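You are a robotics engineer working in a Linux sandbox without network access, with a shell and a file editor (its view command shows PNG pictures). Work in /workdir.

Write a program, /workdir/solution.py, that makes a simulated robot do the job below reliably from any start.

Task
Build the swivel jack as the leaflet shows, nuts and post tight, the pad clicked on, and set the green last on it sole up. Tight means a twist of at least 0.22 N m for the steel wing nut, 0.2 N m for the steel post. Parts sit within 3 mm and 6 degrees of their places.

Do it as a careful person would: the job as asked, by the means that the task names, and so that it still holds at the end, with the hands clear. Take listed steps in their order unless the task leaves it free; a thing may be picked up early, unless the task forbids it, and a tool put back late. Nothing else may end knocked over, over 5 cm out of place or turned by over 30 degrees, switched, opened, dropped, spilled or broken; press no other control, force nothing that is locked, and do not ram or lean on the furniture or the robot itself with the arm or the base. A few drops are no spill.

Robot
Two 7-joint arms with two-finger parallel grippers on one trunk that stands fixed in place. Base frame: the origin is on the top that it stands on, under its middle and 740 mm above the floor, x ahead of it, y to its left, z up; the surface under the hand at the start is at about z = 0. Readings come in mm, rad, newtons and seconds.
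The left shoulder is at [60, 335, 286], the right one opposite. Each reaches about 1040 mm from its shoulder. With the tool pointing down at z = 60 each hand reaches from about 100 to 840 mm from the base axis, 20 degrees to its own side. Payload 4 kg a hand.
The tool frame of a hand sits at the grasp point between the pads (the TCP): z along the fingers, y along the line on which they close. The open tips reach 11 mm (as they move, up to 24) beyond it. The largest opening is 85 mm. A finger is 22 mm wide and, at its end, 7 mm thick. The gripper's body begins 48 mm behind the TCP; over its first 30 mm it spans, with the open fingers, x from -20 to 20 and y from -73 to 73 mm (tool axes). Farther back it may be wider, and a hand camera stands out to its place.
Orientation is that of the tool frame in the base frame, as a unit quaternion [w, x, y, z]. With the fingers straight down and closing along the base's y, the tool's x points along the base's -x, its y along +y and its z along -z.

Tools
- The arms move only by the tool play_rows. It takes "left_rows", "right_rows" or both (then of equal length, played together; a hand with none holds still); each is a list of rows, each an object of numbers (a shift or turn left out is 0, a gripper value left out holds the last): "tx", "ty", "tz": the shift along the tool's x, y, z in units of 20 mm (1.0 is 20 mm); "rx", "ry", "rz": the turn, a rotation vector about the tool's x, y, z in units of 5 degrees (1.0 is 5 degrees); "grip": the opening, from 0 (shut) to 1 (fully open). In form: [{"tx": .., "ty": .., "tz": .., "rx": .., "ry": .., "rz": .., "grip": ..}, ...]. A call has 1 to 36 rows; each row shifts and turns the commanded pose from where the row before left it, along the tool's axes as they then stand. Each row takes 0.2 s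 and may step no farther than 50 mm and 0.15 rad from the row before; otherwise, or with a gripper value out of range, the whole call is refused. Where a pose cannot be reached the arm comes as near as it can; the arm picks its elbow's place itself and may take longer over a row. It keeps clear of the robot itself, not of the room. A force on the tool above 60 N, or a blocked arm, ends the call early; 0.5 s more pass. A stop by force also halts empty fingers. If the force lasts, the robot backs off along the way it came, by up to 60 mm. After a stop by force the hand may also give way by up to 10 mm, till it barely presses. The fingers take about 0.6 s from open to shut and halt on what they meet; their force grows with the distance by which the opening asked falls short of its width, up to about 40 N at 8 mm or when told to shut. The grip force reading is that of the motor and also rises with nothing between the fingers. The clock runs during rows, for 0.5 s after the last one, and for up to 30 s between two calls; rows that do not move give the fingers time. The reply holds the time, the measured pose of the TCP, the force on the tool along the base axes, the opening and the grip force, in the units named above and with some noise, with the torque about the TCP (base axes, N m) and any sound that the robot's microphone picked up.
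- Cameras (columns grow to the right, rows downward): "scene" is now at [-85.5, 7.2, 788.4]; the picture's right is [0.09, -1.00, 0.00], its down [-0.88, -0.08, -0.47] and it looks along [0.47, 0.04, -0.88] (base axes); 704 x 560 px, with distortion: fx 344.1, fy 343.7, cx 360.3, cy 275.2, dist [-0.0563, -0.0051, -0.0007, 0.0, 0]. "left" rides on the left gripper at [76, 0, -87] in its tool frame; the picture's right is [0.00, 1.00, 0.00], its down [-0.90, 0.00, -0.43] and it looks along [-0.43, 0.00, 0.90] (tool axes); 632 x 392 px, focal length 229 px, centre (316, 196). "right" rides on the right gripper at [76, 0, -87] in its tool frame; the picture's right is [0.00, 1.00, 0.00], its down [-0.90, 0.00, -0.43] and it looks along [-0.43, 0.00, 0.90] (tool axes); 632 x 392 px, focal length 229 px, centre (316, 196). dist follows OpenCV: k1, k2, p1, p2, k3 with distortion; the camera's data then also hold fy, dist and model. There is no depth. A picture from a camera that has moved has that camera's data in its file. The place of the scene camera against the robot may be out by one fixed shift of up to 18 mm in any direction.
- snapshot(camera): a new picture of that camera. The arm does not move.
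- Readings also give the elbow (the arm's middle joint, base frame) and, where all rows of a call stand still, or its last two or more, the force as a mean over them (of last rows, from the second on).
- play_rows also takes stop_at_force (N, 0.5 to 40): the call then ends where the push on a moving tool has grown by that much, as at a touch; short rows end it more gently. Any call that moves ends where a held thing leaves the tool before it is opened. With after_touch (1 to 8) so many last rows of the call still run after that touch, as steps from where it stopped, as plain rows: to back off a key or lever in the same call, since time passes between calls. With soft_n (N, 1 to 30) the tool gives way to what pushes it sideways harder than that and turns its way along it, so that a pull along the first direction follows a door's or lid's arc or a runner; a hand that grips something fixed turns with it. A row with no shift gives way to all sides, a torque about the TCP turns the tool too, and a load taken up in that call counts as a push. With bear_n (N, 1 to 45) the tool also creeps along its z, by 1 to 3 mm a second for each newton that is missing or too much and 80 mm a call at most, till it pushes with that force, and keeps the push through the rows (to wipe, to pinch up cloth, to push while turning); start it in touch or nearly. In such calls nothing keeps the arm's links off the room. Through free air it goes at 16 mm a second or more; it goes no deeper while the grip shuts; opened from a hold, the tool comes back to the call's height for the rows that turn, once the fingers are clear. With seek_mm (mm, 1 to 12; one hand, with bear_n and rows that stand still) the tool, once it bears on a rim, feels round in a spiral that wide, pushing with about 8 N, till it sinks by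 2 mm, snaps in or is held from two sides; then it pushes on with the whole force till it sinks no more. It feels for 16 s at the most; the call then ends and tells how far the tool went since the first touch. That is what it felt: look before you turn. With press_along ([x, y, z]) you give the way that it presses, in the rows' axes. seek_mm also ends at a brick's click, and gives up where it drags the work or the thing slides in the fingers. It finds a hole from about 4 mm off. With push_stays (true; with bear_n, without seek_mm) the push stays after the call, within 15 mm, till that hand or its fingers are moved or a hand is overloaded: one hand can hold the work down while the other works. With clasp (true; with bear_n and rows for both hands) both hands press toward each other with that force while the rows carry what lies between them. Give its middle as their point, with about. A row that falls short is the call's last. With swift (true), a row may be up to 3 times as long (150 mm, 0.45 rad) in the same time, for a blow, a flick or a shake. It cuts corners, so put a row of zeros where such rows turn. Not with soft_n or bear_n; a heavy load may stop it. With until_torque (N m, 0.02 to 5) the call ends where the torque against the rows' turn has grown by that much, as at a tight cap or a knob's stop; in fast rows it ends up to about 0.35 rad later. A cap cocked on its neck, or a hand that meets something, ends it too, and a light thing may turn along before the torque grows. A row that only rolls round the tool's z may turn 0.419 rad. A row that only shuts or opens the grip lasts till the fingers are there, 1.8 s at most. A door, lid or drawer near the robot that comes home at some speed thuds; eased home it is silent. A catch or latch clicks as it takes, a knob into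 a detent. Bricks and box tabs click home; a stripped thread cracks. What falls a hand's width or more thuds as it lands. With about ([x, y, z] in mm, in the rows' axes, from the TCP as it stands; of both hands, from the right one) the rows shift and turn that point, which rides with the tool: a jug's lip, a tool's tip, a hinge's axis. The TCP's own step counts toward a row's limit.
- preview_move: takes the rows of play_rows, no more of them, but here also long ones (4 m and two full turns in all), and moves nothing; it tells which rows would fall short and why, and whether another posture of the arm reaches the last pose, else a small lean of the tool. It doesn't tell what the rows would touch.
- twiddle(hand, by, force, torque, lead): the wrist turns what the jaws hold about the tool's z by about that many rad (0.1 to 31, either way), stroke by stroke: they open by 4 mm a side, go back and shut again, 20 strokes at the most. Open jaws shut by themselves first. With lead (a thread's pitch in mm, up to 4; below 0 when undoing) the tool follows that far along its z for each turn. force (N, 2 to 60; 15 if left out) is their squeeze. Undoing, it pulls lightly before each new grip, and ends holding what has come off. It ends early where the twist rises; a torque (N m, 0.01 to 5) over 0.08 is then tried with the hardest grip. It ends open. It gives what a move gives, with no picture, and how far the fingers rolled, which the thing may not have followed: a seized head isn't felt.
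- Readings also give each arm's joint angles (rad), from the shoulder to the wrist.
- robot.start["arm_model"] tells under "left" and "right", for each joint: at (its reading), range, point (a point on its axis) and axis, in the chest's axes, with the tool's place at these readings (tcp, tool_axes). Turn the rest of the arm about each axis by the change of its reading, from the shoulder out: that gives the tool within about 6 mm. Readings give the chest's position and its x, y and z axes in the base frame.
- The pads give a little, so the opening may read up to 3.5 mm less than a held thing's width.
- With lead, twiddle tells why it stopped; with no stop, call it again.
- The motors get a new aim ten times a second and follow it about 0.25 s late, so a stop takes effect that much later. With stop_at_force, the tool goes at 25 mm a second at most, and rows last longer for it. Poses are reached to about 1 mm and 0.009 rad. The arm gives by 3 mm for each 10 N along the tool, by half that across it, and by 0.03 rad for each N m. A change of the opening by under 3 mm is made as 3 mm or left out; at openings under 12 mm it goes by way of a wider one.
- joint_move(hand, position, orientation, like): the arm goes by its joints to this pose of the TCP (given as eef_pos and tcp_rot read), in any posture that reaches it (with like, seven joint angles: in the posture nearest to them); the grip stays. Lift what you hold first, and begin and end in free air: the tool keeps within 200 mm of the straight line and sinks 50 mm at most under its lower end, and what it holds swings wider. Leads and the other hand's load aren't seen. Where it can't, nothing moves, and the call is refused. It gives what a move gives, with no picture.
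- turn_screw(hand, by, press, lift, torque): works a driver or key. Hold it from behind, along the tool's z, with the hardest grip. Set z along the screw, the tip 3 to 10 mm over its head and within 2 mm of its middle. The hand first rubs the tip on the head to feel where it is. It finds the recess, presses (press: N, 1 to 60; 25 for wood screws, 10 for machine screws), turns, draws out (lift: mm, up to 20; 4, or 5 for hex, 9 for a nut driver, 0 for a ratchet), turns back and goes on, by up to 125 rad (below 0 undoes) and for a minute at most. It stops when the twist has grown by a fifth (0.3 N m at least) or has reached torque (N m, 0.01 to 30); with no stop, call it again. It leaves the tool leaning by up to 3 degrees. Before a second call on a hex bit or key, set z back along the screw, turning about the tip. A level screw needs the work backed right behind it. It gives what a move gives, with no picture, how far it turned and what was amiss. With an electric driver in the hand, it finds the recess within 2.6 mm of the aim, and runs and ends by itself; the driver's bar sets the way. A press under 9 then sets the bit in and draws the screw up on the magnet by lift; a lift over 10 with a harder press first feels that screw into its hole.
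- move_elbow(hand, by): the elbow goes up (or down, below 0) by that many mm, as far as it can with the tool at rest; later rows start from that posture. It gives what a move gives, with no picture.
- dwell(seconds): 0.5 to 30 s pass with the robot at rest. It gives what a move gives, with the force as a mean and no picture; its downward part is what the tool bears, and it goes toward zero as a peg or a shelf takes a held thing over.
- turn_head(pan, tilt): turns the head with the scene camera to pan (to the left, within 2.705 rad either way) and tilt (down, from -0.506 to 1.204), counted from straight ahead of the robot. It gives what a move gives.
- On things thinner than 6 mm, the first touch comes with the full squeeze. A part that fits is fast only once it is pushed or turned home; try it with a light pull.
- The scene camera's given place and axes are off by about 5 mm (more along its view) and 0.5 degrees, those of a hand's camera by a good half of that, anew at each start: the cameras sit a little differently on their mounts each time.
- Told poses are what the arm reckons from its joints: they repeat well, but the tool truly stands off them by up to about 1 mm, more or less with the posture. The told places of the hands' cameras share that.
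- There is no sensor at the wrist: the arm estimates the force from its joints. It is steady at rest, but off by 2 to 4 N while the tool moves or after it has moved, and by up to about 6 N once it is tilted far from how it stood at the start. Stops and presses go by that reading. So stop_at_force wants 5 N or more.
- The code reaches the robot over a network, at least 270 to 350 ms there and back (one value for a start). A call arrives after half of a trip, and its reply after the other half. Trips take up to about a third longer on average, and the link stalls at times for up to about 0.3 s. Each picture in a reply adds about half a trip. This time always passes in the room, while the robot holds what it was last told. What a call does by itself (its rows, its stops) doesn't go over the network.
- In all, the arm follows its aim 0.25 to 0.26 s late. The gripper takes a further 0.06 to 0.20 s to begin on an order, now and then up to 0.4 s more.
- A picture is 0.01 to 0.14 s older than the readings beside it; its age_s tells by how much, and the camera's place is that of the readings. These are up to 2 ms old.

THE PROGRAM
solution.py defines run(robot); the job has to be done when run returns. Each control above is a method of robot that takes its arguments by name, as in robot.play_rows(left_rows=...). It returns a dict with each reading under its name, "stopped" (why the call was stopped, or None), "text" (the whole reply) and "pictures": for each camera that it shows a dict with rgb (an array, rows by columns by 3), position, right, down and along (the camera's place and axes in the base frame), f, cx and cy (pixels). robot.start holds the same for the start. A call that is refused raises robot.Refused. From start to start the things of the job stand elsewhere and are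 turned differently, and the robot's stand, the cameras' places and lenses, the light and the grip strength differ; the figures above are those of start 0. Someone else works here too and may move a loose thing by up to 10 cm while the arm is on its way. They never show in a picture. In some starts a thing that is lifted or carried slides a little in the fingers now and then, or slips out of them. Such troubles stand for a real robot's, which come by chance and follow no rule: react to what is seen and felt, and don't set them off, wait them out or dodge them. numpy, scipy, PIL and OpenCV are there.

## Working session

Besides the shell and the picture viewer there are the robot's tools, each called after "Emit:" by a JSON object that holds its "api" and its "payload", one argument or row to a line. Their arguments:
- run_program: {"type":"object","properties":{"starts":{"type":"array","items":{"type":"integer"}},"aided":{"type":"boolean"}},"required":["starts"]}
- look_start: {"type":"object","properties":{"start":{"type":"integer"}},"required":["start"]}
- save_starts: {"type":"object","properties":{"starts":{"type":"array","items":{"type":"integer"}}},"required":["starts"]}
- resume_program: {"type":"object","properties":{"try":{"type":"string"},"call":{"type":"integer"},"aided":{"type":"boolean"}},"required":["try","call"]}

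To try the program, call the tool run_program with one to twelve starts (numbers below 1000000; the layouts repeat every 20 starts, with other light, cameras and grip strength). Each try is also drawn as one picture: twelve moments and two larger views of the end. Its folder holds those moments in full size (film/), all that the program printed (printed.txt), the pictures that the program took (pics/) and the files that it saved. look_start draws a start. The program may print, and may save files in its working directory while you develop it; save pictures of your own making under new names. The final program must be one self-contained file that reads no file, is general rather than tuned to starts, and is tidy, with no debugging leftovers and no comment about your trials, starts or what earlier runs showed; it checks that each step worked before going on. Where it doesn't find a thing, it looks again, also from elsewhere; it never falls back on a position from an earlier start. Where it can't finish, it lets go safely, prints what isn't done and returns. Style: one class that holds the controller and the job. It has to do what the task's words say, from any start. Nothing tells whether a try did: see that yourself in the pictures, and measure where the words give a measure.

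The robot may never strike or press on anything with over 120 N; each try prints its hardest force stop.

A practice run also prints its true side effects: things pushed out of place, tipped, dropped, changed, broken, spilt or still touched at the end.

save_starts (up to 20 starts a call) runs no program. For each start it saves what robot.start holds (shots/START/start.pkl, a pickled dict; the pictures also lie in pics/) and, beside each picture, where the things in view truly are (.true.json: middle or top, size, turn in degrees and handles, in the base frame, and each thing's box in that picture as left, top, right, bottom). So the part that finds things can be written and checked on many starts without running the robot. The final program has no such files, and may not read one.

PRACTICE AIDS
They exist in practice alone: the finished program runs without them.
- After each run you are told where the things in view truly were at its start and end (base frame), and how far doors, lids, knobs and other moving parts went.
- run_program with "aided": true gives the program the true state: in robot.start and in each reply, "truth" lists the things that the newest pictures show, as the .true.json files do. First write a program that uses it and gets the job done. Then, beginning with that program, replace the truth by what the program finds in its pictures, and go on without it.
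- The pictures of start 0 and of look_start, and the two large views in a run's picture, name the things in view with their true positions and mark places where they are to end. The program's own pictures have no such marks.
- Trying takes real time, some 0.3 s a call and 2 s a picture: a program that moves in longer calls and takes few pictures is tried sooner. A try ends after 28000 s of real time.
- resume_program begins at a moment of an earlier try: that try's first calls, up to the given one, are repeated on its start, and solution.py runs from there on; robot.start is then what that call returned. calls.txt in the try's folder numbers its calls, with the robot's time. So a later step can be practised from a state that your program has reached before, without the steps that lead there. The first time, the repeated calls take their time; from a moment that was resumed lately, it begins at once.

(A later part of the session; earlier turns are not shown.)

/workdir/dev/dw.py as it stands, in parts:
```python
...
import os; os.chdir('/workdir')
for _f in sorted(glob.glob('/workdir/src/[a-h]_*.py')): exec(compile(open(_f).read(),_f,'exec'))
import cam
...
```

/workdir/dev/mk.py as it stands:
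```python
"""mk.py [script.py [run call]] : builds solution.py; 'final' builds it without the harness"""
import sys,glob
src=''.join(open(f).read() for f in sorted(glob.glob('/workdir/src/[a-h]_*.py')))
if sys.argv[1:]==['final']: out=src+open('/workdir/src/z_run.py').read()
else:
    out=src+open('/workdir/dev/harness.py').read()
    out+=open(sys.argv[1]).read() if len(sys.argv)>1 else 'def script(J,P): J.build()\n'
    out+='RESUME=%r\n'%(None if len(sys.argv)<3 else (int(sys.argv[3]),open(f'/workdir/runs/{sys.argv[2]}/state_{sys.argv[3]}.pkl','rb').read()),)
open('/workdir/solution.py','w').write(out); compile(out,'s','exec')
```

```bash
cd /workdir; cat src/g_class.py
```

```text
class JackBuilder:
    """The controller for both arms, and the job. A step that cannot be done raises RuntimeError."""

    def __init__(self, robot):
        self.robot, self.reading = robot, robot.start
        self.mount = {camera: np.eye(4) for camera in (*HANDS, "scene")}
        self.wood = {}
        self.fixtures, self.supports = [(TRUNK, np.eye(4))], []
        self.bed, self.things = None, []
        self.held = dict.fromkeys(HANDS)

    # ------------------------------------------------------------ readings and moves

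    def tool(self, hand):
        turn = Rotation.from_quat(np.roll(self.reading[hand + "_tcp_rot"], -1))
        return pose(self.reading[hand + "_eef_pos"], turn.as_matrix())

    def width(self, hand):
        return self.reading[hand + "_gripper_width"]

    def call(self, control, **arguments):
        self.reading = getattr(self.robot, control)(**arguments)
        return self.reading["stopped"]

    def play(self, hand, rows, **options):
        """Plays the rows; returns why they were stopped, if they were."""
        for first in range(0, len(rows), 36):
            stopped = self.call("play_rows", **{hand + "_rows": rows[first:first + 36]}, **options)
            if stopped:
                return stopped
        return None

    def glide(self, hand, goal, step=20.0, **options):
        start = self.tool(hand)
        return self.play(hand, rows_through([start, *between(start, goal, step)]), **options)

    def rise(self, hand, by, step=20.0):
        return self.glide(hand, shifted(self.tool(hand), by * UP), step)

    def set_opening(self, hand, width):
        self.play(hand, [{"grip": float(np.clip(width / FULLY_OPEN, 0, 1))}])

    def obstacles(self, *but):
        return self.fixtures + [(thing.shape, thing.T) for thing in self.things
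                                if thing.hand is None and not any(thing is other for other in but)]

    def room(self, hand, T, enough):
        """The clearance of the hand, with what it holds, if it stood at T."""
        others, thing = self.obstacles(), self.held[hand]
        least = clearance(hand_shape(self.width(hand)), T, others, enough)
        return min(least, clearance(thing.shape, T @ thing.in_hand, others, enough)) if thing else least

    def routes(self, hand, goal):
        """Clear ways to the goal, the lowest first: up, across and down again."""
        start, heavy = self.tool(hand), self.held[hand] and self.held[hand].shape.radius > 100
        pace = (25.0, 5.0) if heavy else (45.0, 8.0)
        needed = min(20.0, *(self.room(hand, T, 21) - 0.5 for T in (start, goal)))
        for extra, by_middle in product((0, 35, 70, 120, 180, 250), (False, True)):
            height = max(start[2, 3], goal[2, 3]) + extra
            corners = [start, *(shifted(T, (height - T[2, 3]) * UP) for T in (start, goal)), goal]
            if by_middle:
                outward = unit((start[:3, 3] + goal[:3, 3] - 2 * SHOULDERS[hand]) * (1, 1, 0) + (150, 0, 0))
                halves = between(*corners[1:3], 1e9, abs(self.unwound(hand, start, goal)) / 2 + 90,
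                                 self.unwound(hand, start, goal))
                corners.insert(2, shifted(halves[0], (corners[1][:3, 3] + corners[2][:3, 3]) / 2
                                          + 130 * outward - halves[0][:3, 3]))
            way = [start]
            for A, B in zip(corners, corners[1:]):
                if max(gap(A, B)) > 0.01:
                    way += between(A, B, *pace, self.unwound(hand, A, B))
            if all(strain_at(hand, T) < np.inf or T is start for T in way) and all(
                    self.room(hand, T, 21) >= (20 if T[2, 3] > height - 1 and extra else needed) for T in way[1:]):
                yield way

    @staticmethod
    def unwound(hand, A, B):
        """The turn about the vertical from A to B that keeps the wrist within its range."""
        short = yaw_between(A, B)
        roll = winding(hand, B) - winding(hand, A) + wrapped(bearing(hand, B) - bearing(hand, A))
        return short + 360 * round((roll - short) / 360)

    def in_reach(self, hand, way):
        rows = rows_through(way)
        stride = -(-len(rows) // 36)
        rows = rows_through([*way[:-1:stride], way[-1]])
        return "every row is in reach" in self.robot.preview_move(**{hand + "_rows": rows})["text"]

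    def travel(self, hand, goal, then=(), opening=None):
        """Goes through free air to the goal, in a posture that also reaches the poses `then`."""
        for way in islice(self.routes(hand, goal), 2):
            if len(way) == 1 or self.in_reach(hand, [*way, *then]):
                rows = rows_through(way) or [{}]
                if opening is not None:
                    rows[0]["grip"] = float(min(opening / FULLY_OPEN, 1))
                if self.play(hand, rows):
                    return False
                if max(gap(self.tool(hand), goal)) < 4:
                    return True
                break
        return self.swing(hand, goal, then, opening)

    def swing(self, hand, goal, then=(), opening=None):
        """Goes to the goal by a joint move high above the bench, which may change the arm's posture."""
        above = shifted(goal, max(0, 260 - goal[2, 3]) * UP)
        joints, strain = postures(hand, above)
        if strain.min() == np.inf:
            return False
        strain = strain + 0.1 * np.abs(joints - self.reading[hand + "_joint angles"]).sum(1)
        if self.tool(hand)[2, 3] < 250:
            self.rise(hand, 260 - self.tool(hand)[2, 3], 40)
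        try:
            if self.call("joint_move", hand=hand, position=above[:3, 3].tolist(), like=joints[strain.argmin()].tolist(),
                         orientation=np.roll(Rotation.from_matrix(above[:3, :3]).as_quat(), 1).tolist()):
                return False
        except self.robot.Refused:
            return False
        if opening is not None:
            self.set_opening(hand, opening)
        if not self.in_reach(hand, [self.tool(hand), goal, *then]):
            return False
        return not self.glide(hand, goal, 35) and max(gap(self.tool(hand), goal)) < 4

    def park(self, hand):
        side = 1 if hand == "left" else -1
        rest = shifted(pointing_down(180 + 20 * side), (400, 560 * side, 290))
        if gap(self.tool(hand), rest)[0] > 30:
            self.travel(hand, rest)

    def make_way(self, hand):
        self.park(HANDS[hand == "left"])

    # ------------------------------------------------------------ looking

    def view_of(self, camera, picture):
        rgb, centre = np.ascontiguousarray(picture["rgb"]), np.array([picture["cx"], picture["cy"]]) - 0.5
        axes = np.column_stack([picture["right"], picture["down"], picture["along"]])
        told = pose(picture["position"], Rotation.from_matrix(axes).as_matrix())
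        if "dist" in picture:
            lens = np.array([[picture["f"], 0, centre[0]], [0, picture["f"], centre[1]], [0, 0, 1]])
            rgb = cv2.undistort(rgb, lens, np.array(picture["dist"], float))
        view = Record(told=told, T=told @ self.mount[camera], f=picture["f"], centre=centre, chroma=chroma(rgb),
                      tones=cv2.GaussianBlur(np.sqrt(rgb.astype(np.float32) / 255), (0, 0), 0.6))
        fingers = np.zeros(rgb.shape[:2], np.uint8)
        if camera in HANDS:
            paint(fingers, hand_shape(self.width(camera)).in_view, self.tool(camera), view, value=1)
        view.free = cv2.dilate(fingers, np.ones((5, 5), np.uint8)) == 0
        if camera not in self.wood:
            self.wood[camera] = wood_tint(view)
        view.colours = colours_of(view.chroma - self.wood[camera])
        return view

    def look(self, camera):
        return self.view_of(camera, self.robot.snapshot(camera=camera)["pictures"][camera])

    def look_at(self, hand, point, yaws=None, distance=270.0, leans=(-20, 0, -35, 15)):
        """A view of the point from one of these sides, or None if the hand gets to none."""
        now = yaw_between(pointing_down(0), self.tool(hand))
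        options = []
        for (i, yaw), (k, lean) in product(enumerate(yaws or now + np.array([0, 30, -30, 60, -60, 100, -100, 180])),
                                           enumerate(leans)):
            T = viewing(point, yaw, lean, distance)
            options.append((strain_at(hand, T) + 0.3 * i + 0.3 * k + 9 * (abs(winding(hand, T)) > 155), T))
        options = [T for cost, T in sorted(options, key=lambda option: option[0])
                   if cost < np.inf and self.room(hand, T, 25) >= 25]
        for T in options[:3]:
            if self.travel(hand, T, opening=None if self.held[hand] else FULLY_OPEN):
                return self.look(hand)
        return None

    def floor_under(self, points, margin=0.0, sunk=False):
        """The height of the bench, the board or whatever else bears at each point."""
        level = np.zeros(len(points))
        for shape, T in self.supports[:-1] if sunk else self.supports:
            top = shape.solids[0].corners
            over = (np.abs(apply(inverse(T), points) - shape.middle)[:, :2] < np.ptp(top, axis=0)[:2] / 2 + margin)
            level = np.maximum(level, over.all(1) * (T[2, 3] + top[:, 2].max()))
        return level

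    def settled(self, shape, T):
        """T lowered or raised until the shape rests on what is under it."""
        points = apply(T, shape.skin)
        in_holder = shape is KINDS["brass pin"] and tilt_of(T) < 10
        return shifted(T, (self.floor_under(points, -1.0, in_holder) - points[:, 2]).max() * UP)

    def likeness(self, shape, T, views, others):
        """How well colour and edges in the views speak for the shape at T, from 0 to 1."""
        colour = [colour_match(shape, T, view, evidence_of(view, shape.colour, others), 1)[0] for view in views]
        return np.mean(colour) * edge_support(shape, T, views, others) if views else 0.0

    def showing(self, shape, T, views, others, count=3):
        """The nearest of the views that show most of the shape."""
        points = apply(T, shape.skin[::7])
        scored = [(np.linalg.norm(view.T[:3, 3] - T[:3, 3]) / share ** 2, view) for view in views
                  for share in [unhidden(view, points, others).mean()] if share > 0.45]
        return [view for _, view in sorted(scored, key=lambda pair: pair[0])[:count]]

    def measure(self, shape, T, views, others, thorough=False):
        """The likeness and the pose of a loose part near T: flat on its floor, or else leaning."""
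        flat, others = T, in_the_way(shape, T, views, others)
        for reaches in ((6, 4), (3, 2, 2)):
            flat = self.settled(shape, self.levelled(shape, flat))
            flat = fit(shape, flat, views, (9, 9, 0.1, 0.1, 0.1, 20), reaches, others)
        found = [(1.1 * self.likeness(shape, flat, views, others), flat)]
        if len(views) > 1:
            starts = [T]
            if thorough:
                starts += [self.settled(shape, twisted(flat, 0, spin(way)[:3, 0] * lean * 25 / max(25, shape.radius / 2),
                                                       apply(flat, shape.middle)))
                           for way in range(0, 360, 90) for lean in (28, 58)]
            for start in starts:
                leaning = fit(shape, start, views, (9, 9, 6, 20, 20, 20), (7, 5, 4, 3, 2, 2), others)
                if abs(self.settled(shape, leaning)[2, 3] - leaning[2, 3]) < 3.5:
                    found.append((self.likeness(shape, leaning, views, others), leaning))
        return max(found, key=lambda pair: pair[0])

    @staticmethod
    def levelled(shape, T):
        """T tipped into the nearest way in which the shape rests on a flat floor."""
        ups = [T[:3, :3] @ pose(turn=rest)[2, :3] for rest in shape.rests]
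        if not shape.period:
            across = unit(UP - T[2, 2] * T[:3, 2])
            ups = [pose(turn=rest)[2, 2] * T[:3, 2] + abs(pose(turn=rest)[2, 0]) * across for rest in shape.rests]
        elif shape.period == 180:
            ups += [T[:3, :3] @ (pose(turn=rest)[2, :3] * (-1, -1, 1)) for rest in shape.rests]
        return twisted(T, 0, tip_over(max(ups, key=lambda up: up[2]), UP), apply(T, shape.middle))

    def guesses(self, shape, view, evidence, pixel):
        """The likeliest resting poses of the shape over a patch of its colour."""
        found = []
        for rest in shape.rests:
            span = shape.period if rest == UPRIGHT else 180 if shape.reversible else 360
            for yaw in range(0, max(span, 1), 20 if shape.radius < 40 else 10):
                T = spin(yaw) @ pose(turn=rest)
                body = shape.solids[0].corners.mean(0)
                for _ in range(2):
                    centre = apply(T, body)
                    T = self.settled(shape, shifted(T, on_level(view, pixel, centre[2]) - centre))
                centre = apply(T, body)
                at, depth = project(view, centre)
                score, shift = colour_match(shape, T, view, evidence, int(min(shape.radius, 30) * view.f / depth))
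                found.append((score, shifted(T, on_level(view, at + shift, centre[2]) - centre)))
        return [T for score, T in sorted(found, key=lambda pair: -pair[0])[:2] if score > 0.3]

    def candidates(self, names, views, others):
        """Likely poses of parts of one colour, best first, as (likeness in one view, name, pose)."""
        patches, tried, found = [], [], []
        for view in views:
            evidence = evidence_of(view, KINDS[names[0]].colour, others)
            for pixel, area in blobs(view, evidence):
                at = on_level(view, pixel, 20)
                if 50 < area < 30000 and (np.abs(at[:2] - (280, 100)) < (380, 700)).all():
                    patches.append((np.linalg.norm(at - view.T[:3, 3]) / area ** 0.25, at, area, pixel, view, evidence))
        for _, at, area, pixel, view, evidence in sorted(patches, key=lambda patch: patch[0]):
            if sum(np.linalg.norm(at - earlier) < 25 for earlier in tried) < 2:
                tried.append(at)
                for name in dict.fromkeys(names):
                    shape = KINDS[name]
                    for T in self.guesses(shape, view, evidence, pixel) if 0.1 < area / shape.radius ** 2 < 7 else ():
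                        T = fit(shape, T, [view], (9, 9, 0.1, 0.1, 0.1, 20), (5, 3, 2))
                        score = colour_match(shape, T, view, evidence, 1)[0] * edge_support(shape, T, [view], others)
                        found.append((score, name, T))
        return sorted(found, key=lambda entry: -entry[0])

    def spot(self, names, views):
        """Adds the named parts to the known things wherever the views show them."""
        for colour in (GREEN, TEAL, RED, BROWN, GOLD, GREY):
            wanted, others, patches = [name for name in names if KINDS[name].colour == colour], self.obstacles(), []
            for score, name, T in self.candidates(wanted, views, others) if wanted else ():
                shape, at = KINDS[name], apply(T, KINDS[name].middle)
                rivals = [patch for patch in patches if np.linalg.norm(patch.at - at) < 20 + shape.radius / 3]
                seen = self.showing(shape, T, views, others) if score > 0.06 else []
                if seen and len(rivals) < 3 and not any(patch.score > max(0.4, 1.5 * score) for patch in rivals):
                    score, T = self.measure(shape, T, seen, others)
                    patches.append(Record(name=name, shape=shape, T=T, at=at, views=seen, score=score))
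            for patch in sorted(patches, key=lambda patch: -patch.score):
                taken = any(distance_to(piece, apply(inverse(thing.T), patch.at)) < 5 for thing in self.things
                            if thing.hand is None and not thing.built for piece in thing.shape.solids)
                if patch.name in wanted and patch.score > 0.06 and not taken:
                    if patch.score < 0.35:
                        patch.score, patch.T = self.measure(patch.shape, patch.T, patch.views, others, True)
                    if patch.score > 0.16:
                        wanted.remove(patch.name)
                        self.things.append(Record(**vars(patch), hand=None, built=False))

    def missing(self):
        known = [thing.name for thing in self.things]
        return [name for name in KINDS for _ in range(1 + (name in PAIRS) - known.count(name))]

    def find_bed(self, view):
        """The bed's pose from the patch of its size and colour, or None."""
        evidence, found = evidence_of(view, GREY, ()), [(0.12, None)]
        for pixel, area in blobs(view, evidence):
            if 15000 < area < 70000:
                turns = [shifted(spin(yaw), on_level(view, pixel, 22) - 10 * UP) for yaw in range(0, 180, 10)]
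                T = max(turns, key=lambda T: colour_match(BED, T, view, evidence)[0])
                for end in (0, 180):
                    T = fit(BED, T @ spin(end), [view], (30, 30, 0.1, 0.1, 0.1, 10), (12, 8, 5, 3, 2))
                    label = project(view, apply(T, [(x, -58, 10) for x in range(50, 112, 4)]))[0]
                    shine = cv2.remap(view.tones, *label.T[:, None].astype(np.float32), cv2.INTER_LINEAR).mean()
                    found.append((self.likeness(BED, T, [view], ()) + 0.2 * (shine - 0.7), T))
        return max(found, key=lambda pair: pair[0])[1]

    def set_out(self, T):
        """Lays out the bed and what stands around it."""
        self.bed = Record(name="bed", shape=BED, T=T, hand=None, built=True)
        self.things = [self.bed]
        self.supports = [(shape, T) for shape in (BOARD, BED, RACK, HOLDER)]
        self.fixtures = [(TRUNK, np.eye(4))] + [(shape, T) for shape in (BOARD, RACK, HOLDER, LEAFLET, FLANNEL)]
```

```bash
cd /workdir; cat src/h_job.py; cat dev/t4.py dev/t6.py
```

```text
    def survey(self):
        """Finds the bed, calibrates both hand cameras on it and notes where the parts lie."""
        T = self.find_bed(self.view_of("scene", self.robot.start["pictures"]["scene"]))
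        for hand, y in product(HANDS, (100, 300, -100)):
            if T is None:
                self.make_way(hand)
                view = self.look_at(hand, (300, y, 20), distance=380)
                T = self.find_bed(view) if view else None
        if T is None:
            raise RuntimeError("the bed plate was not found")
        self.set_out(T)
        views = []
        for hand, side, nearest in (("right", 1, -130), ("left", -1, -30)):
            self.make_way(hand)
            lookouts = [(260 * side, 150, 180, 300), (260 * side, nearest, 180, 300), (20 * side, 0, 180 + 85 * side, 250),
                        (0, 20 - 70 * side, 180, 280), (0, 0, 180 - 85 * side, 250)]
            seen = [self.look_at(hand, apply(T, (x, y, 0)), [yaw, yaw - 25, yaw + 25], distance)
                    for x, y, yaw, distance in lookouts]
            seen = [view for view in seen if view]
            beds = [place for place in map(self.find_bed, seen[-1:]) if place is not None]
            self.mount[hand], T = calibrate(BED, beds[0] if beds else T, seen)
            if edge_support(BED, T, seen) < 0.25:
                raise RuntimeError(f"the {hand} camera does not see the bed plate clearly")
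            self.set_out(T)
            views += seen
        self.spot(self.missing(), views)

    def loose(self, name, near=None):
        """A loose part of that name; it is searched for from more and more places if none is known."""
        spots = [apply(self.bed.T, (x, y, 0)) for x in (300, 100, -120, -330, 480, -500) for y in (170, 20, -140)]
        if near is not None:
            spots = [near, near] + sorted(spots, key=lambda spot: np.linalg.norm(spot - near))
        views = []
        for number, spot in enumerate([None, *spots]):
            if spot is not None:
                hand = HANDS[spot[1] < 150]
                self.make_way(hand)
                view = self.look_at(hand, spot, list(180 + (-1) ** number * np.array([40, 0, 80, -40])), 250)
                views = (views + [view] * (view is not None))[-3:]
                self.spot(self.missing(), views)
            found = [thing for thing in self.things if thing.name == name and not thing.built]
            if found:
                return max(found, key=lambda thing: thing.score)
        raise RuntimeError(f"the {name} was not found")

    def forget(self, thing):
        self.things = [other for other in self.things if other is not thing]

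    def confirm(self, thing, view):
        """Measures a loose thing again with a new view. False if it is no longer there."""
        others = self.obstacles(thing)
        T = fit(thing.shape, thing.T, [view], (3, 3, 0.5, 1, 1, 5), (6, 4, 3, 2), others)
        views = [view, *thing.views[:2]]
        score, T = self.measure(thing.shape, T, views, others)
        if score < 0.3:
            score, T = self.measure(thing.shape, T, views, others, True)
        fresh = self.likeness(thing.shape, T, [view], others)
        if min(score, fresh) < 0.14 or gap(T, thing.T)[0] > 8 + thing.shape.radius / 2:
            return False
        thing.T, thing.score, thing.views = T, score, views
        return True

    def review(self, view, target):
        """Checks the loose things around the target in a new view, and finds again those that have moved."""
        for thing in [thing for thing in self.things if not thing.built and thing.hand is None]:
            others = self.obstacles(thing)
            if thing is target or (gap(thing.T, target.T)[0] < 110 + thing.shape.radius
                                   and unhidden(view, apply(thing.T, thing.shape.skin[::7]), others).mean() > 0.8):
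                if not self.confirm(thing, view):
                    self.forget(thing)
        self.spot(self.missing(), [view])

    # ------------------------------------------------------------ choosing a grip

    @staticmethod
    def aliases(thing):
        """The poses that describe the thing as it lies, a round one with its x downhill."""
        shape, poses = thing.shape, [thing.T]
        if shape.reversible:
            poses.append(thing.T @ pose(2 * shape.middle * UP, (0, 180, 0)))
            poses = [T for T in poses if T[2, 2] > -0.3]
        if shape.period:
            return poses
        return [T @ spin(heading(-T[2, :3]) if tilt_of(T) > 1 else -heading(T[:3, 0])) for T in poses]

    def grips(self, thing, drop):
        """Ways to hold the thing clear of its floor, as (cost, its pose, the tool in its frame, width)."""
        shape = thing.shape
        for T, (x, low, high, width, facing), yaw, lean, offset in product(
                self.aliases(thing), shape.grips, range(0, 360, 180 if shape.period else 15),
                (0, 12, -12, 24, -24, 36, -36, 43, -43, 50, -50), (0, 5, -5)):
            tip, depth = finger_tip(width), min(15, (high - low) / 2 + 6)
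            grip = pose((x, 0, (low + high) / 2)) @ pointing_down(facing + yaw, lean) @ pose((offset, 0, depth - tip))
            slant = tilt_of(T @ grip @ pose(turn=UPSIDE_DOWN))
            if slant > 57 or offset * lean == 0 != offset:
                continue
            tips = box((-11, 11), np.outer((-1, 1), (width / 2, width / 2 + 15)).ravel(), (tip,))
            grip = shifted(grip, max(0, 1.2 - drop - apply(grip, tips)[:, 2].min()) * UP)
            tips = apply(T @ grip, tips)
            way = unit(T[2, :3] - T[2, :3] @ grip[:3, 1] * grip[:3, 1])
            grip = shifted(grip, way * max(0, (self.floor_under(tips, 1) + 1.2 - tips[:, 2]).max()) / (T[2, :3] @ way))
            line = apply(inverse(grip), np.linspace((x, 0, low), (x, 0, high), 21))
            held = ((np.abs(line[:, 0]) < 10) & (line[:, 2] < tip)).mean() * (high - low)
            if held > 2.2:
                yield (lean / 30) ** 2 + (slant / 40) ** 2 + 5 / held + abs(offset) / 25, T, grip, width

    def fits_at(self, hand, T, opening, others, rises=(0, 12, 30, 55)):
        """Whether the open hand comes down to T without touching anything."""
        return all(clearance(hand_shape(opening), shifted(T, rise * UP), others, 3) > 0.6 for rise in rises)

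    def landing(self, hand, thing, place, grip, width, start):
        """The best of the place's seats for this grip, as (cost, the thing's pose there), or None."""
        options, others = [], self.obstacles(thing)
        for seat, yaw in product(place.seats(), range(0, 360, thing.shape.period or 15)):
            seat = seat @ pose(thing.shape.middle, (0, 0, yaw)) @ pose(-thing.shape.middle)
            T = shifted(seat @ grip, place.drop * UP)
            cost = strain_at(hand, T, shifted(T, (place.entry + 40) * UP)) + abs(self.unwound(hand, start, T)) / 200
            options.append((cost + max(0, abs(winding(hand, T)) - 140) / 15, seat, T))
        for cost, seat, T in sorted(options, key=lambda option: option[0]):
            if cost < 4 and self.fits_at(hand, T, width + 7, others) and clearance(
                    thing.shape, shifted(seat, (place.entry + 2) * UP), others, 3) > -1:
                return cost, seat
        return None

    def plans(self, thing, place):
        """Grips with which one hand can both take the thing and put it in its place, the best first."""
        options, others, landings, ready = [], self.obstacles(thing), {}, []
        for (cost, T, grip, width), hand in product(self.grips(thing, place.drop), place.hands):
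            at = T @ grip
            cost += abs(self.unwound(hand, self.tool(hand), at)) / 200 + gap(self.tool(hand), at)[0] / 500
            options.append((cost + max(0, abs(winding(hand, at)) - 140) / 15, hand, T, grip, width))
        for cost, hand, T, grip, width in sorted(options, key=lambda option: option[0]):
            while ready and ready[0].cost < cost + 0.3:
                yield ready.pop(0)
            at = T @ grip
            cost += strain_at(hand, at, shifted(at, 60 * UP))
            key = hand, *grip[2].round(2), 0 if not thing.shape.period else round(heading(grip[:3, 1]))
            if cost == np.inf or landings.get(key, True) is None:
                continue
            spare = next((spare for spare in (18, 11, 6) if self.fits_at(
                hand, at, min(width + spare, FULLY_OPEN), [*others, (thing.shape, T)])), None)
            if spare is not None and self.fits_at(hand, at, width + 2, others, (0,)):
                landings[key] = self.landing(hand, thing, place, grip, width, at)
                if landings[key] is not None:
                    ready.append(Record(cost=cost + landings[key][0] + (18 - spare) / 10, hand=hand, at=at, grip=grip,
                                        width=width, opening=width + spare, seat=landings[key][1]))
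                    ready.sort(key=lambda plan: plan.cost)
        yield from ready

    # ------------------------------------------------------------ picking up and putting in

    def hover(self, hand, T, least):
        """T raised by at least that much, and until the hand is well clear of everything."""
        poses = [shifted(T, rise * UP) for rise in least + np.arange(0, 121, 10)]
        return next((T for T in poses if self.room(hand, T, 13) > 12), poses[-1])

    def approach(self, thing, place):
        """Brings a hand over the thing and measures it from there. Returns the plan, or None if there is none."""
        for _ in range(4):
            for plan in islice(self.plans(thing, place), 4):
                self.make_way(plan.hand)
                if self.travel(plan.hand, self.hover(plan.hand, plan.at, 65), [plan.at], FULLY_OPEN):
                    break
            else:
                return None
            self.review(self.look(plan.hand), thing)
            if not any(thing is other for other in self.things):
                return None
            over = self.tool(plan.hand)
            for again in islice(self.plans(thing, place), 6):
                if (again.hand == plan.hand and gap(again.at, over)[1] < 13
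                        and np.linalg.norm((again.at - over)[:2, 3]) < 15):
                    return again
        return None

    def take(self, thing, plan):
        """Grips the thing as planned and lifts it. False if the fingers do not find it."""
        hand, start = plan.hand, self.tool(plan.hand)
        above = shifted(plan.at, (start[2, 3] - plan.at[2, 3] - 5) * UP)
        rows = rows_through([start, *between(start, above, 5, 4), *between(above, plan.at, 5)])
        self.set_opening(hand, plan.opening)
        self.play(hand, rows, stop_at_force=9)
        if self.tool(hand)[2, 3] - plan.at[2, 3] < 3:
            self.set_opening(hand, 0)
            if -5 < self.width(hand) - plan.width < 2.5:
                slip = apply(inverse(self.tool(hand)), plan.at[:3, 3]) * (1, 0, 1)
                thing.hand, thing.in_hand, self.held[hand] = hand, shifted(inverse(plan.grip), slip), thing
                self.rise(hand, 40, 15)
                return True
            self.set_opening(hand, plan.opening)
        self.rise(hand, 60)
        return False

    def regard(self, hand, view):
        """Measures how the held thing sits in the fingers. False if it is gone."""
        thing, tool = self.held[hand], self.tool(hand)
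        T = fit(thing.shape, tool @ thing.in_hand, [view], (1.5, 1, 0.3, 0.2, 1, 0.3), (6, 4, 3, 2, 2), axes=tool[:3, :3])
        thing.in_hand = inverse(tool) @ T
        return edge_support(thing.shape, T, [view]) > 0.15

    def refit(self, view, parts):
        """Measures the bed again in a new view, and then the built parts named on it."""
        held = [(thing.shape, self.tool(hand) @ thing.in_hand) for hand, thing in self.held.items() if thing]
        level = pose((*self.bed.T[:2, 3], 12), (0, 0, heading(self.bed.T[:3, 0])))
        self.bed.T = fit(BED, level, [view], (1.5, 1.5, 0.3, 0.01, 0.01, 0.3), (5, 3, 2, 2), self.obstacles(self.bed) + held)
        for thing in self.things:
            if thing.built and thing is not self.bed:
                thing.T = self.bed.T @ thing.on_bed
        for thing in parts:
            if thing is not self.bed:
                thing.T = fit(thing.shape, thing.T, [view], (0.4, 0.4, 0.02, 0.01, 0.01, 0.5), (3, 2, 2),
                              self.obstacles(thing) + held)
                thing.on_bed = inverse(self.bed.T) @ thing.T

    def aim(self, hand, place, seat):
        """Looks at the held thing over its place. Returns the tool's pose that seats it, or None if it is lost."""
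        thing = self.held[hand]
        goal = seat @ inverse(thing.in_hand)
        if not self.travel(hand, self.hover(hand, goal, place.entry + 40), [goal]):
            return None
        view = self.look(hand)
        if not self.regard(hand, view):
            return None
        self.refit(view, place.on)
        now = self.tool(hand) @ thing.in_hand
        exact = min(place.seats(), key=lambda T: gap(T, seat)[0])
        turn = yaw_between(exact, now)
        if thing.shape.period:
            turn = thing.shape.period * round(turn / thing.shape.period)
        return pose(exact[:3, 3], (spin(turn) @ exact)[:3, :3]) @ inverse(thing.in_hand)

    def lower(self, hand, goal, entry, beyond):
        """Lowers the held thing onto its shaft or into its hole. Returns how far the tool stays above the goal."""
        mouth = shifted(goal, (entry + 3) * UP)
        self.glide(hand, mouth, 12)
        start, end = self.tool(hand), shifted(goal, -beyond * UP)
        inside = shifted(goal, max(entry - 4, -beyond) * UP)
        way = [start, shifted(mouth, -UP), *between(shifted(mouth, -UP), inside, 1.5), *between(inside, end, 5)]
        self.play(hand, rows_through(way), stop_at_force=10)
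        return self.tool(hand)[2, 3] - goal[2, 3]

    def feel_in(self, hand, goal, force=12):
        """Feels for the hole that the held thing has missed and pushes it in."""
        self.rise(hand, 2)
        self.play(hand, [{}] * 3, bear_n=force, seek_mm=4, press_along=(-self.tool(hand)[2, :3]).tolist())
        return self.tool(hand)[2, 3] - goal[2, 3]

    def let_go(self, hand, rise):
        thing = self.held[hand]
        thing.T, thing.hand, self.held[hand] = self.tool(hand) @ thing.in_hand, None, None
        self.set_opening(hand, self.width(hand) + 9)
        self.rise(hand, rise)

    def seated(self, thing, hand, T):
        """Looks whether the thing that was let go sits at T, and if so counts it as built."""
        view = self.look(hand)
        thing.built, thing.on_bed = True, inverse(self.bed.T) @ T
        self.refit(view, [thing])
        thing.built = edge_support(thing.shape, thing.T, [view], self.obstacles(thing)) > 0.15
        return thing.built

    def place_on(self, base, x, y, z, entry, drop=0.0):
        """A place over a point of a built part, z above the bed's underside, reached `entry` below first touch."""
        def seats():
            return [pose((*apply(base.T, (x, y, 0))[:2], self.bed.T[2, 3] + z), self.bed.T[:3, :3])]
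        return Record(seats=seats, on=[base], entry=entry, drop=drop, hands=HANDS)

    def fit_part(self, name, place):
        """Fetches a part of that name and puts it in its place."""
        near = None
        for _ in range(6):
            thing = self.loose(name, near)
            near = thing.T[:3, 3]
            plan = self.approach(thing, place)
            if plan is None or not self.take(thing, plan):
                continue
            hand = plan.hand
            goal = self.aim(hand, place, plan.seat)
            if goal is None:
                raise RuntimeError("lost")
            short = self.lower(hand, goal, place.entry, 0.7 - place.drop * 1.25)
            if short > place.drop + 3:
                short = self.feel_in(hand, goal)
            if short > place.drop + 3:
                raise RuntimeError("stuck")
            seat = goal @ thing.in_hand
            self.let_go(hand, place.entry + 45)
            if self.seated(thing, hand, seat):
                return thing
            raise RuntimeError("not seated")
        raise RuntimeError(f"the {name} could not be put in its place")

    def build(self):
        self.survey()
        self.fit_part("index block", self.place_on(self.bed, INDEX, 0, 10, 12))
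        self.fit_part("spindle foot", self.place_on(self.bed, SPINDLE, 0, 10, 26))
        for y in (-STUD, STUD):
            self.fit_part("washer", self.place_on(self.bed, SPINDLE, y, 20, 16, drop=3))


exec(open('/workdir/dev/dw.py').read())
NAMES={'spindle foot':'spindle foot','steel washer':'washer','index block':'index block','brass bearing ring':'bearing ring','swivel arm':'swivel arm','black collar':'collar','brass last pin':'brass pin','red index pin':'index pin','long toe sleeve':'sleeve','yellow spacer':'spacer','toe saddle':'saddle','green last':'last','steel wing nut':'wing nut','steel post':'post','rubber toe pad':'pad'}
def offline(run,n):
    st=pickle.load(open(f'shots/{n}/start.pkl','rb')); J=JackBuilder(Record(start=st)); V=[]
    for h in HANDS:
        M=inverse(J.view_of(h,st['pictures'][h]).told)@J.tool(h); J.wood.pop(h); mine=[]
        for f in sorted(glob.glob(f'runs/{run}_start{n}/pics/*_{h}.png'))[1:]:
            c=cam.load(f[:-4]); T=pose(c['position'],Rotation.from_matrix(np.column_stack([c['right'],c['down'],c['along']])).as_matrix())@M
            J.tool=lambda hand,T=T:T; v=J.view_of(h,c); v.rgb=c['rgb']; v.name=f; mine.append(v); del J.tool
        J.mount[h],B=calibrate(BED,truebed(n),mine); V+=mine
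    J.set_out(B); return J,V
def compare(J,n):
    out=[]
    for t in truth(n):
        if t['name'] not in NAMES: continue
        c=[(np.linalg.norm(apply(x.T,x.shape.middle)-t['centre']),x) for x in J.things if x.name==NAMES[t['name']]]
        if not c: out.append(f"{t['name']} MISSING {t['centre']}"); continue
        d,x=min(c,key=lambda a:a[0]); tl=tilt_of(x.T)
        if d>2.5 or abs(tl-t['tilt'])>5 or x.score<.3: out.append(f"{x.name} d{d:.1f} tilt {tl:.0f}/{t['tilt']} s{x.score:.2f}")
    return out
if __name__=='__main__':
    for n in range(20):
        st=pickle.load(open(f'shots/{n}/start.pkl','rb')); J=JackBuilder(Record(start=st)); v=J.view_of('scene',st['pictures']['scene']); T=J.find_bed(v)
        print(n,None if T is None else (rv(T)-rv(truebed(n)))[[0,1,5]].round(),end='; ')
    print()
    for n in map(int,sys.argv[1:]):
        J,V=offline('009',n); t=time.time(); J.spot(J.missing(),V); print(n,'%.1fs'%(time.time()-t),'missing',J.missing(),compare(J,n))
__name__='x'
exec(open('/workdir/dev/t4.py').read()); exec(open('dev/harness.py').read())
for n in (1,7):
    J,V=offline('009',n); J.spot(J.missing(),V)
    for name,a in (('index block',(INDEX,0,10,12)),('spindle foot',(SPINDLE,0,10,26)),('washer',(SPINDLE,-53,20,16,3)),('bearing ring',(SPINDLE,0,28,39)),('index pin',(INDEX,0,20,30)),('wing nut',(SPINDLE,53,24,12)),('brass pin',(SPINDLE,0,72,14))):
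        th=[t for t in J.things if t.name==name]
        if th:
            t=time.time(); p=list(islice(J.plans(th[0],J.place_on(J.bed,*a)),2)); print(name,'%.1f'%(time.time()-t),brief(p))
            if p: t=time.time(); w=next(J.routes(p[0].hand,J.hover(p[0].hand,p[0].at,65)),[]); print('   route',len(w),'%.1f'%(time.time()-t))
```

```bash
cd /workdir; python3 - <<'E'
s=open('dev/dw.py').read()
s=s.replace("for _f in sorted(glob.glob('/workdir/src/[a-h]_*.py')): exec(compile(open(_f).read(),_f,'exec'))","_s=''.join(open(_f).read() for _f in sorted(glob.glob('/workdir/src/[a-k]_*.py'))); open('/tmp/all.py','w').write(_s); exec(compile(_s,'/tmp/all.py','exec'))")
open('dev/dw.py','w').write(s)
s=open('dev/mk.py').read().replace('[a-h]','[a-k]'); open('dev/mk.py','w').write(s)
E
(time python3 dev/t4.py 1 4 7) 2>&1 | tail -20 & (time python3 dev/t6.py) 2>&1 | tail -40; wait
```

```text
index block 0.1 [<plan left c2.6 at[193.5 536.1  40.1] lean12 slant12 open42> <plan left c2.9 at[188.9 534.5  40.1] lean12 slant12 open42>]
   route 33 0.0
spindle foot 0.1 [<plan left c3.2 at[255.4 408.6  35.7] lean12 slant12 open70> <plan left c3.4 at[250.5 408.6  35.7] lean12 slant12 open70>]
   route 30 0.0
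washer 0.3 [<plan left c4.5 at[275.7 586.1  44.7] lean24 slant24 open40> <plan left c4.7 at[275.6 586.6  44.7] lean24 slant24 open40>]
   route 32 0.0
bearing ring 0.6 [<plan right c3.2 at[ 188.9 -188.1   37.6] lean12 slant12 open58> <plan right c3.2 at[ 190.2 -188.4   37.6] lean12 slant12 open58>]
   route 20 0.0
wing nut 0.2 []
brass pin 0.5 [<plan right c0.9 at[436.7  22.6  55.5] lean0 slant0 open28> <plan right c1.2 at[438.7  22.6  57.3] lean12 slant12 open28>]
   route 10 0.0
index block 0.1 [<plan left c2.4 at[289.9 558.   37.2] lean0 slant0 open42> <plan left c2.7 at[291.7 557.5  39. ] lean12 slant12 open42>]
   route 28 0.0
spindle foot 0.0 [<plan right c1.9 at[302.5 308.6  33.9] lean0 slant0 open70> <plan right c2.4 at[304.5 308.5  35.7] lean12 slant12 open70>]
   route 0 0.0
washer 0.3 [<plan left c3.1 at[322.4 484.4  46.1] lean0 slant2 open40> <plan left c3.2 at[322.4 484.3  46. ] lean0 slant2 open40>]
   route 17 0.0
bearing ring 0.4 [<plan left c2.0 at[ 218.8 -251.9   35.8] lean0 slant0 open58> <plan left c2.2 at[ 218.8 -251.9   35.8] lean0 slant0 open58>]
   route 18 0.0
index pin 0.2 []
wing nut 0.0 []
brass pin 0.4 [<plan left c1.1 at[487.8 -75.6  55.5] lean0 slant0 open28> <plan right c1.0 at[487.8 -75.6  55.5] lean0 slant0 open28>]
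   route 12 0.0

real	0m17.529s
user	0m17.281s
sys	0m0.148s
0 [10. -5. -0.]; 1 [-6. 21. -1.]; 2 [14. 18.  0.]; 3 [-6.  5.  0.]; 4 [21.  9.  0.]; 5 [ 8.  4. -0.]; 6 [9. 9. 0.]; 7 [16. -8.  1.]; 8 [-6. -2.  0.]; 9 [  4. -13.  -0.]; 10 [  0. -15.   1.]; 11 [16. 10.  0.]; 12 [-13.   4.   0.]; 13 [ 7. 13.  0.]; 14 [-10.   4.  -0.]; 15 [ 1. -7. -0.]; 16 [10. -7.  0.]; 17 [ 6. 13.  0.]; 18 [-10.   4.   0.]; 19 [12. -8. -0.]; 
1 6.1s missing ['saddle', 'pad', 'index pin'] ['brass pin d1.3 tilt 0/0 s0.25', 'red index pin MISSING [384.0, -153.0, 21.0]', 'toe saddle MISSING [416.0, -83.0, 23.0]', 'last d0.6 tilt 0/0 s0.19', 'wing nut d1.2 tilt 97/90 s0.39']
4 6.7s missing ['index pin', 'sleeve'] ['brass pin d0.8 tilt 0/0 s0.20', 'red index pin MISSING [483.0, -160.0, 15.0]', 'long toe sleeve MISSING [530.0, -80.0, 10.0]', 'last d0.5 tilt 0/0 s0.23', 'wing nut d0.3 tilt 89/90 s0.24', 'wing nut d1.2 tilt 94/90 s0.29']
7 6.9s missing [] ['index block d10.7 tilt 0/17 s0.23', 'collar d1.3 tilt 0/0 s0.26', 'brass pin d1.4 tilt 0/0 s0.22', 'index pin d0.9 tilt 90/90 s0.19', 'sleeve d2.2 tilt 1/0 s0.23', 'saddle d6.6 tilt 0/0 s0.18', 'last d0.7 tilt 0/0 s0.24', 'wing nut d0.8 tilt 88/90 s0.20', 'wing nut d2.0 tilt 91/90 s0.27']

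real	0m22.672s
user	0m22.253s
sys	0m0.263s
```

View /workdir/view/leaflet.png

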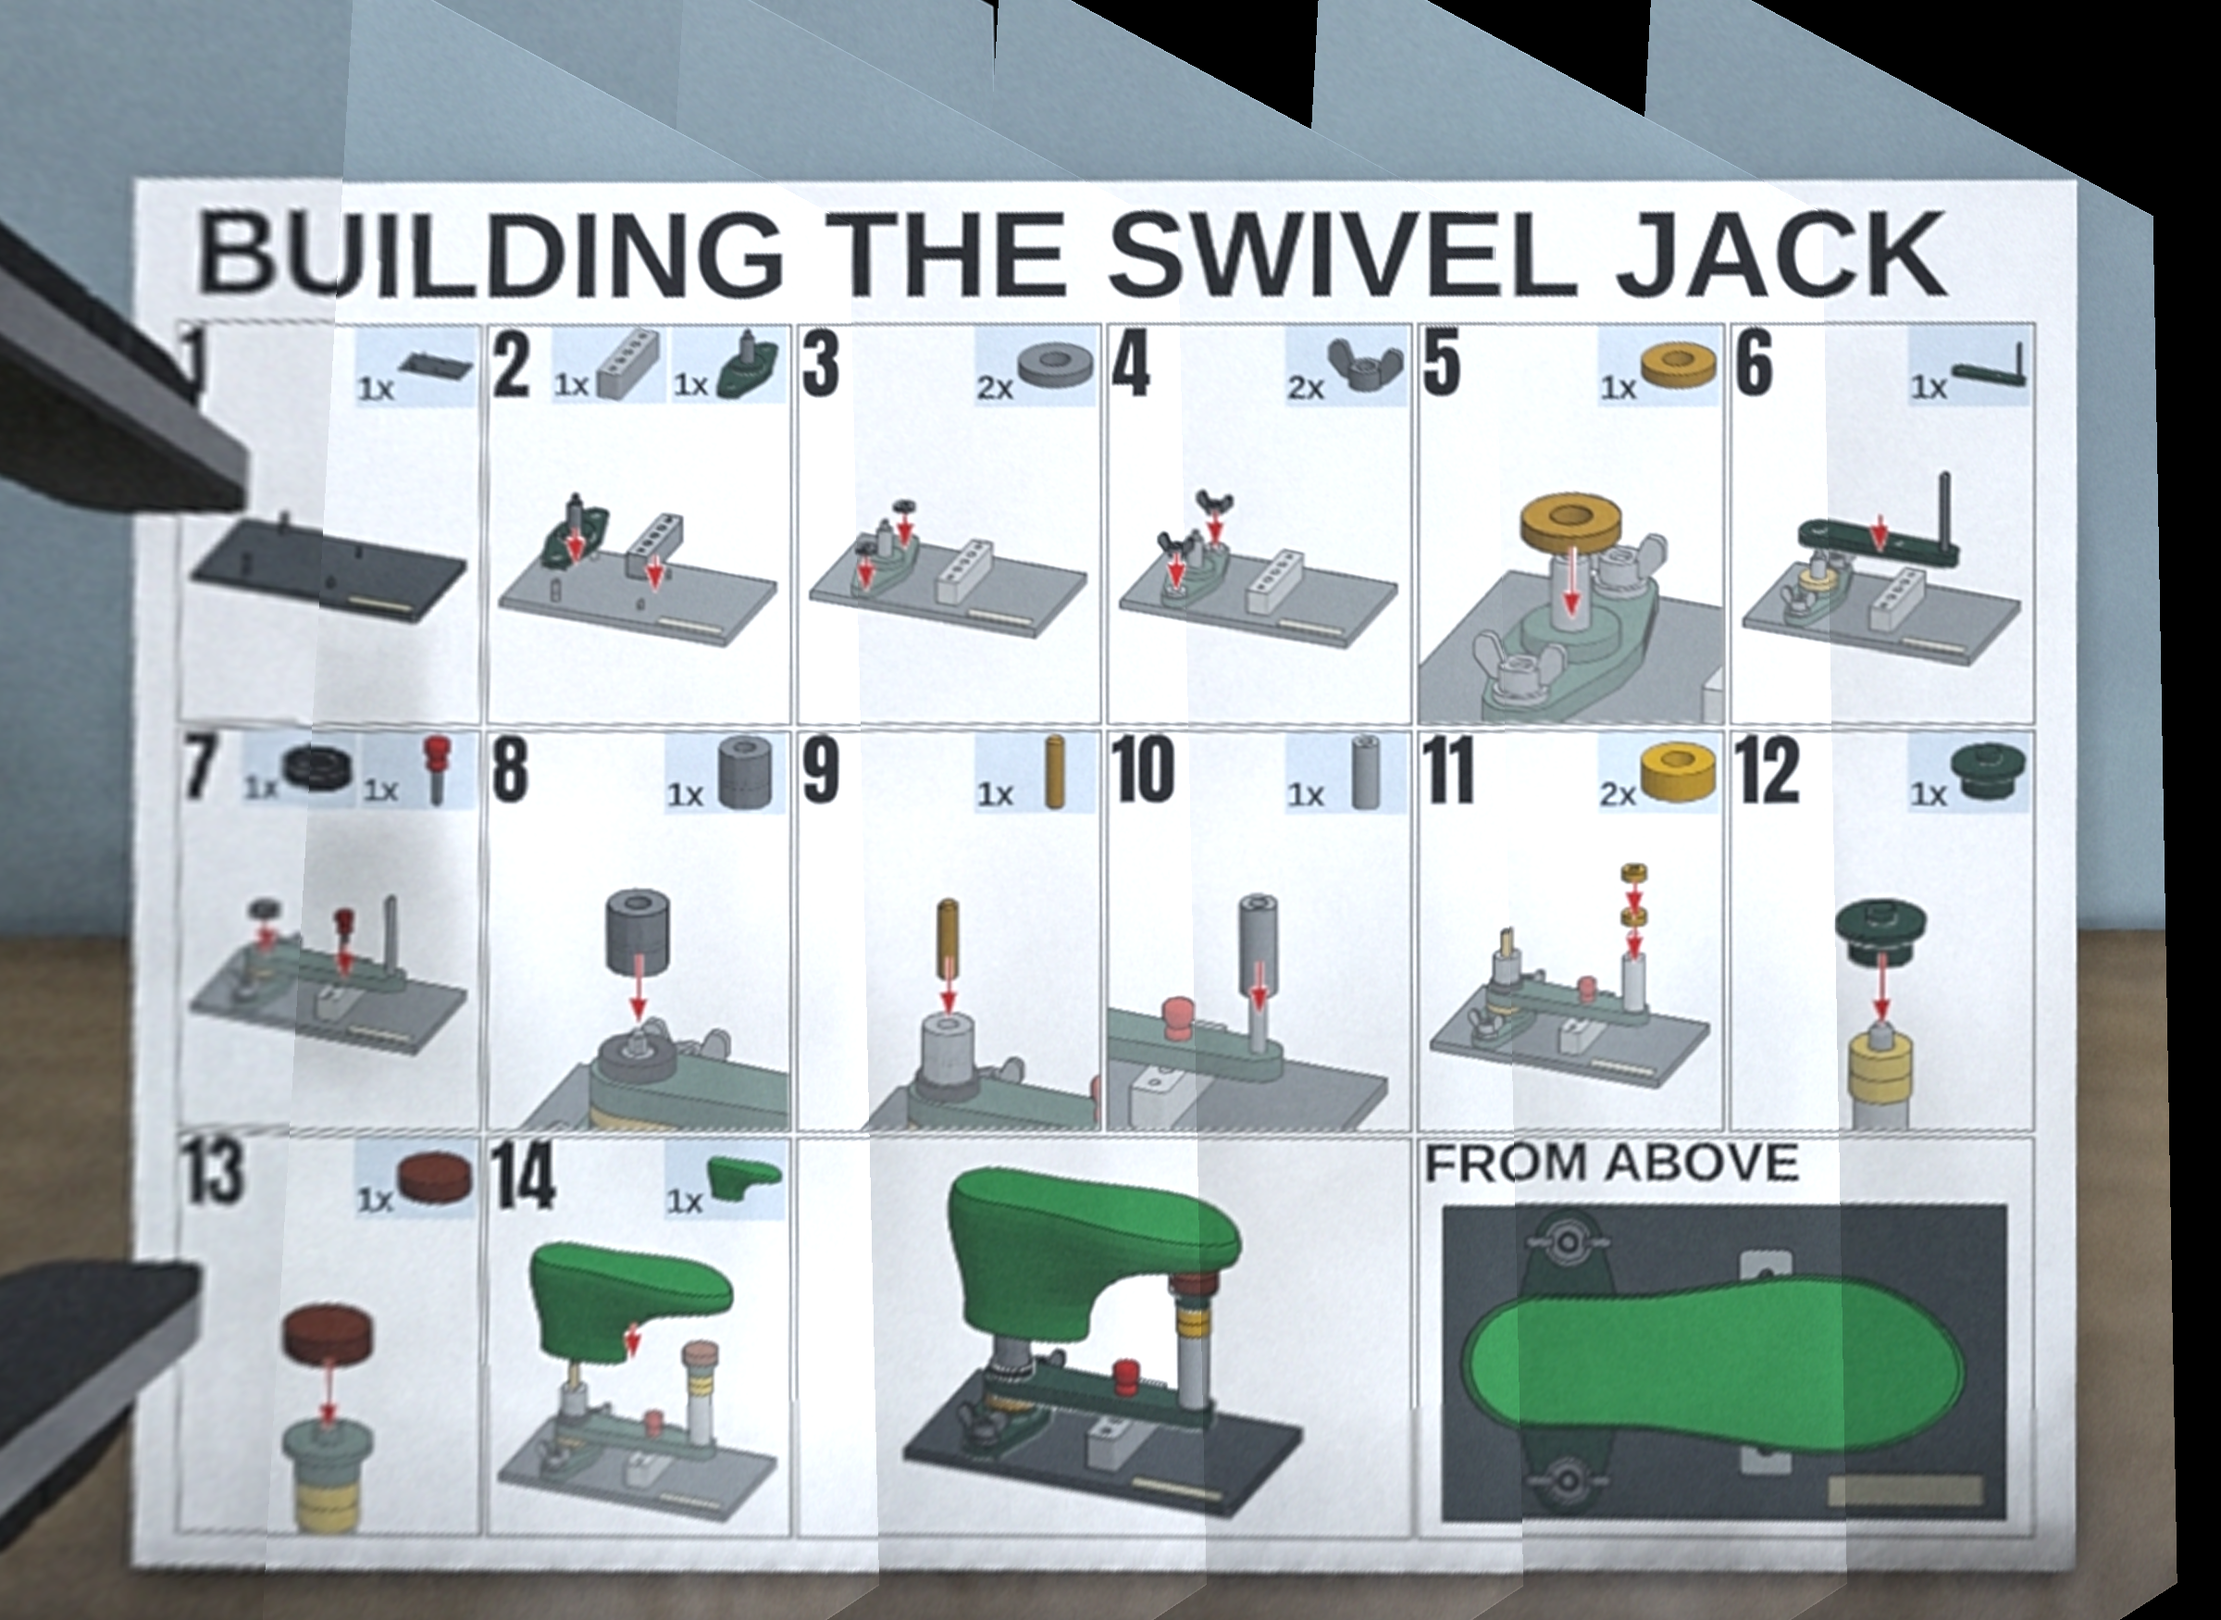

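```bash
cd /workdir; python3 dev/mk.py
```

```text
(no output)
```

Emit:
{"api": "run_program", "payload": {
  "starts": [0]
}}

```text
start 0: the program ran to its end; ended at 172 s after 93 calls; force stops 0; side effects: none; picture: runs/010_start0/film.png
truly, at the start (base frame, mm): spindle foot middle [253.0, 258.0, 40.0], turned -90.0 degrees; steel washer middle [223.0, 435.0, 22.0], turned -90.0 degrees; steel washer middle [273.0, 435.0, 22.0], turned -90.0 degrees; index block middle [284.0, 389.0, 25.0], turned 85.0 degrees; brass bearing ring middle [174.0, -301.0, 16.0], turned -48.0 degrees; swivel arm middle [398.0, 169.0, 63.0], turned 105.0 degrees; black collar middle [276.0, -253.0, 16.0], turned 170.0 degrees; brass last pin middle [438.0, -127.0, 33.0], turned -90.0 degrees; red index pin middle [484.0, -180.0, 26.0], turned 165.0 degrees; long toe sleeve middle [491.0, -234.0, 29.0], turned 31.0 degrees; yellow spacer middle [233.0, -118.0, 17.0], turned -162.0 degrees; yellow spacer middle [334.0, -100.0, 17.0], turned -7.0 degrees; toe saddle middle [447.0, -74.0, 23.0], turned -14.0 degrees; green last middle [441.0, 410.0, 66.0], turned 121.0 degrees; steel wing nut middle [184.0, -101.0, 21.0], turned 176.0 degrees; steel wing nut middle [342.0, -334.0, 21.0], turned -126.0 degrees
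truly, at the end (base frame, mm): spindle foot middle [251.0, 132.0, 52.0], turned -90.0 degrees; steel washer middle [295.0, 140.0, 42.0], turned -86.0 degrees; steel washer middle [198.0, 134.0, 36.0], turned -91.0 degrees; index block middle [251.0, 45.0, 37.0], turned 90.0 degrees; brass bearing ring middle [174.0, -301.0, 16.0], turned -48.0 degrees; swivel arm middle [398.0, 169.0, 63.0], turned 105.0 degrees; black collar middle [276.0, -253.0, 16.0], turned 170.0 degrees; brass last pin middle [438.0, -127.0, 33.0], turned -90.0 degrees; red index pin middle [484.0, -180.0, 26.0], turned 165.0 degrees; long toe sleeve middle [491.0, -234.0, 29.0], turned 31.0 degrees; yellow spacer middle [233.0, -118.0, 17.0], turned -162.0 degrees; yellow spacer middle [334.0, -100.0, 17.0], turned -7.0 degrees; toe saddle middle [447.0, -74.0, 23.0], turned -14.0 degrees; green last middle [441.0, 410.0, 66.0], turned 121.0 degrees; steel wing nut middle [180.0, -101.0, 20.0], turned 176.0 degrees; steel wing nut middle [344.0, -331.0, 20.0], turned -126.0 degrees
er", self.place_on(self.bed, SPINDLE, y, 20, 16, drop=3))
    ~~~~~~~~~~~~~^^^^^^^^^^^^^^^^^^^^^^^^^^^^^^^^^^^^^^^^^^^^^^^^^^^^^^^^^^^^^^^
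  File "solution.py", line 1269, in f
    r=g(*a,**k); extra=''
  File "solution.py", line 1208, in fit_part
    raise RuntimeError("stuck")
RuntimeError: stuck
```

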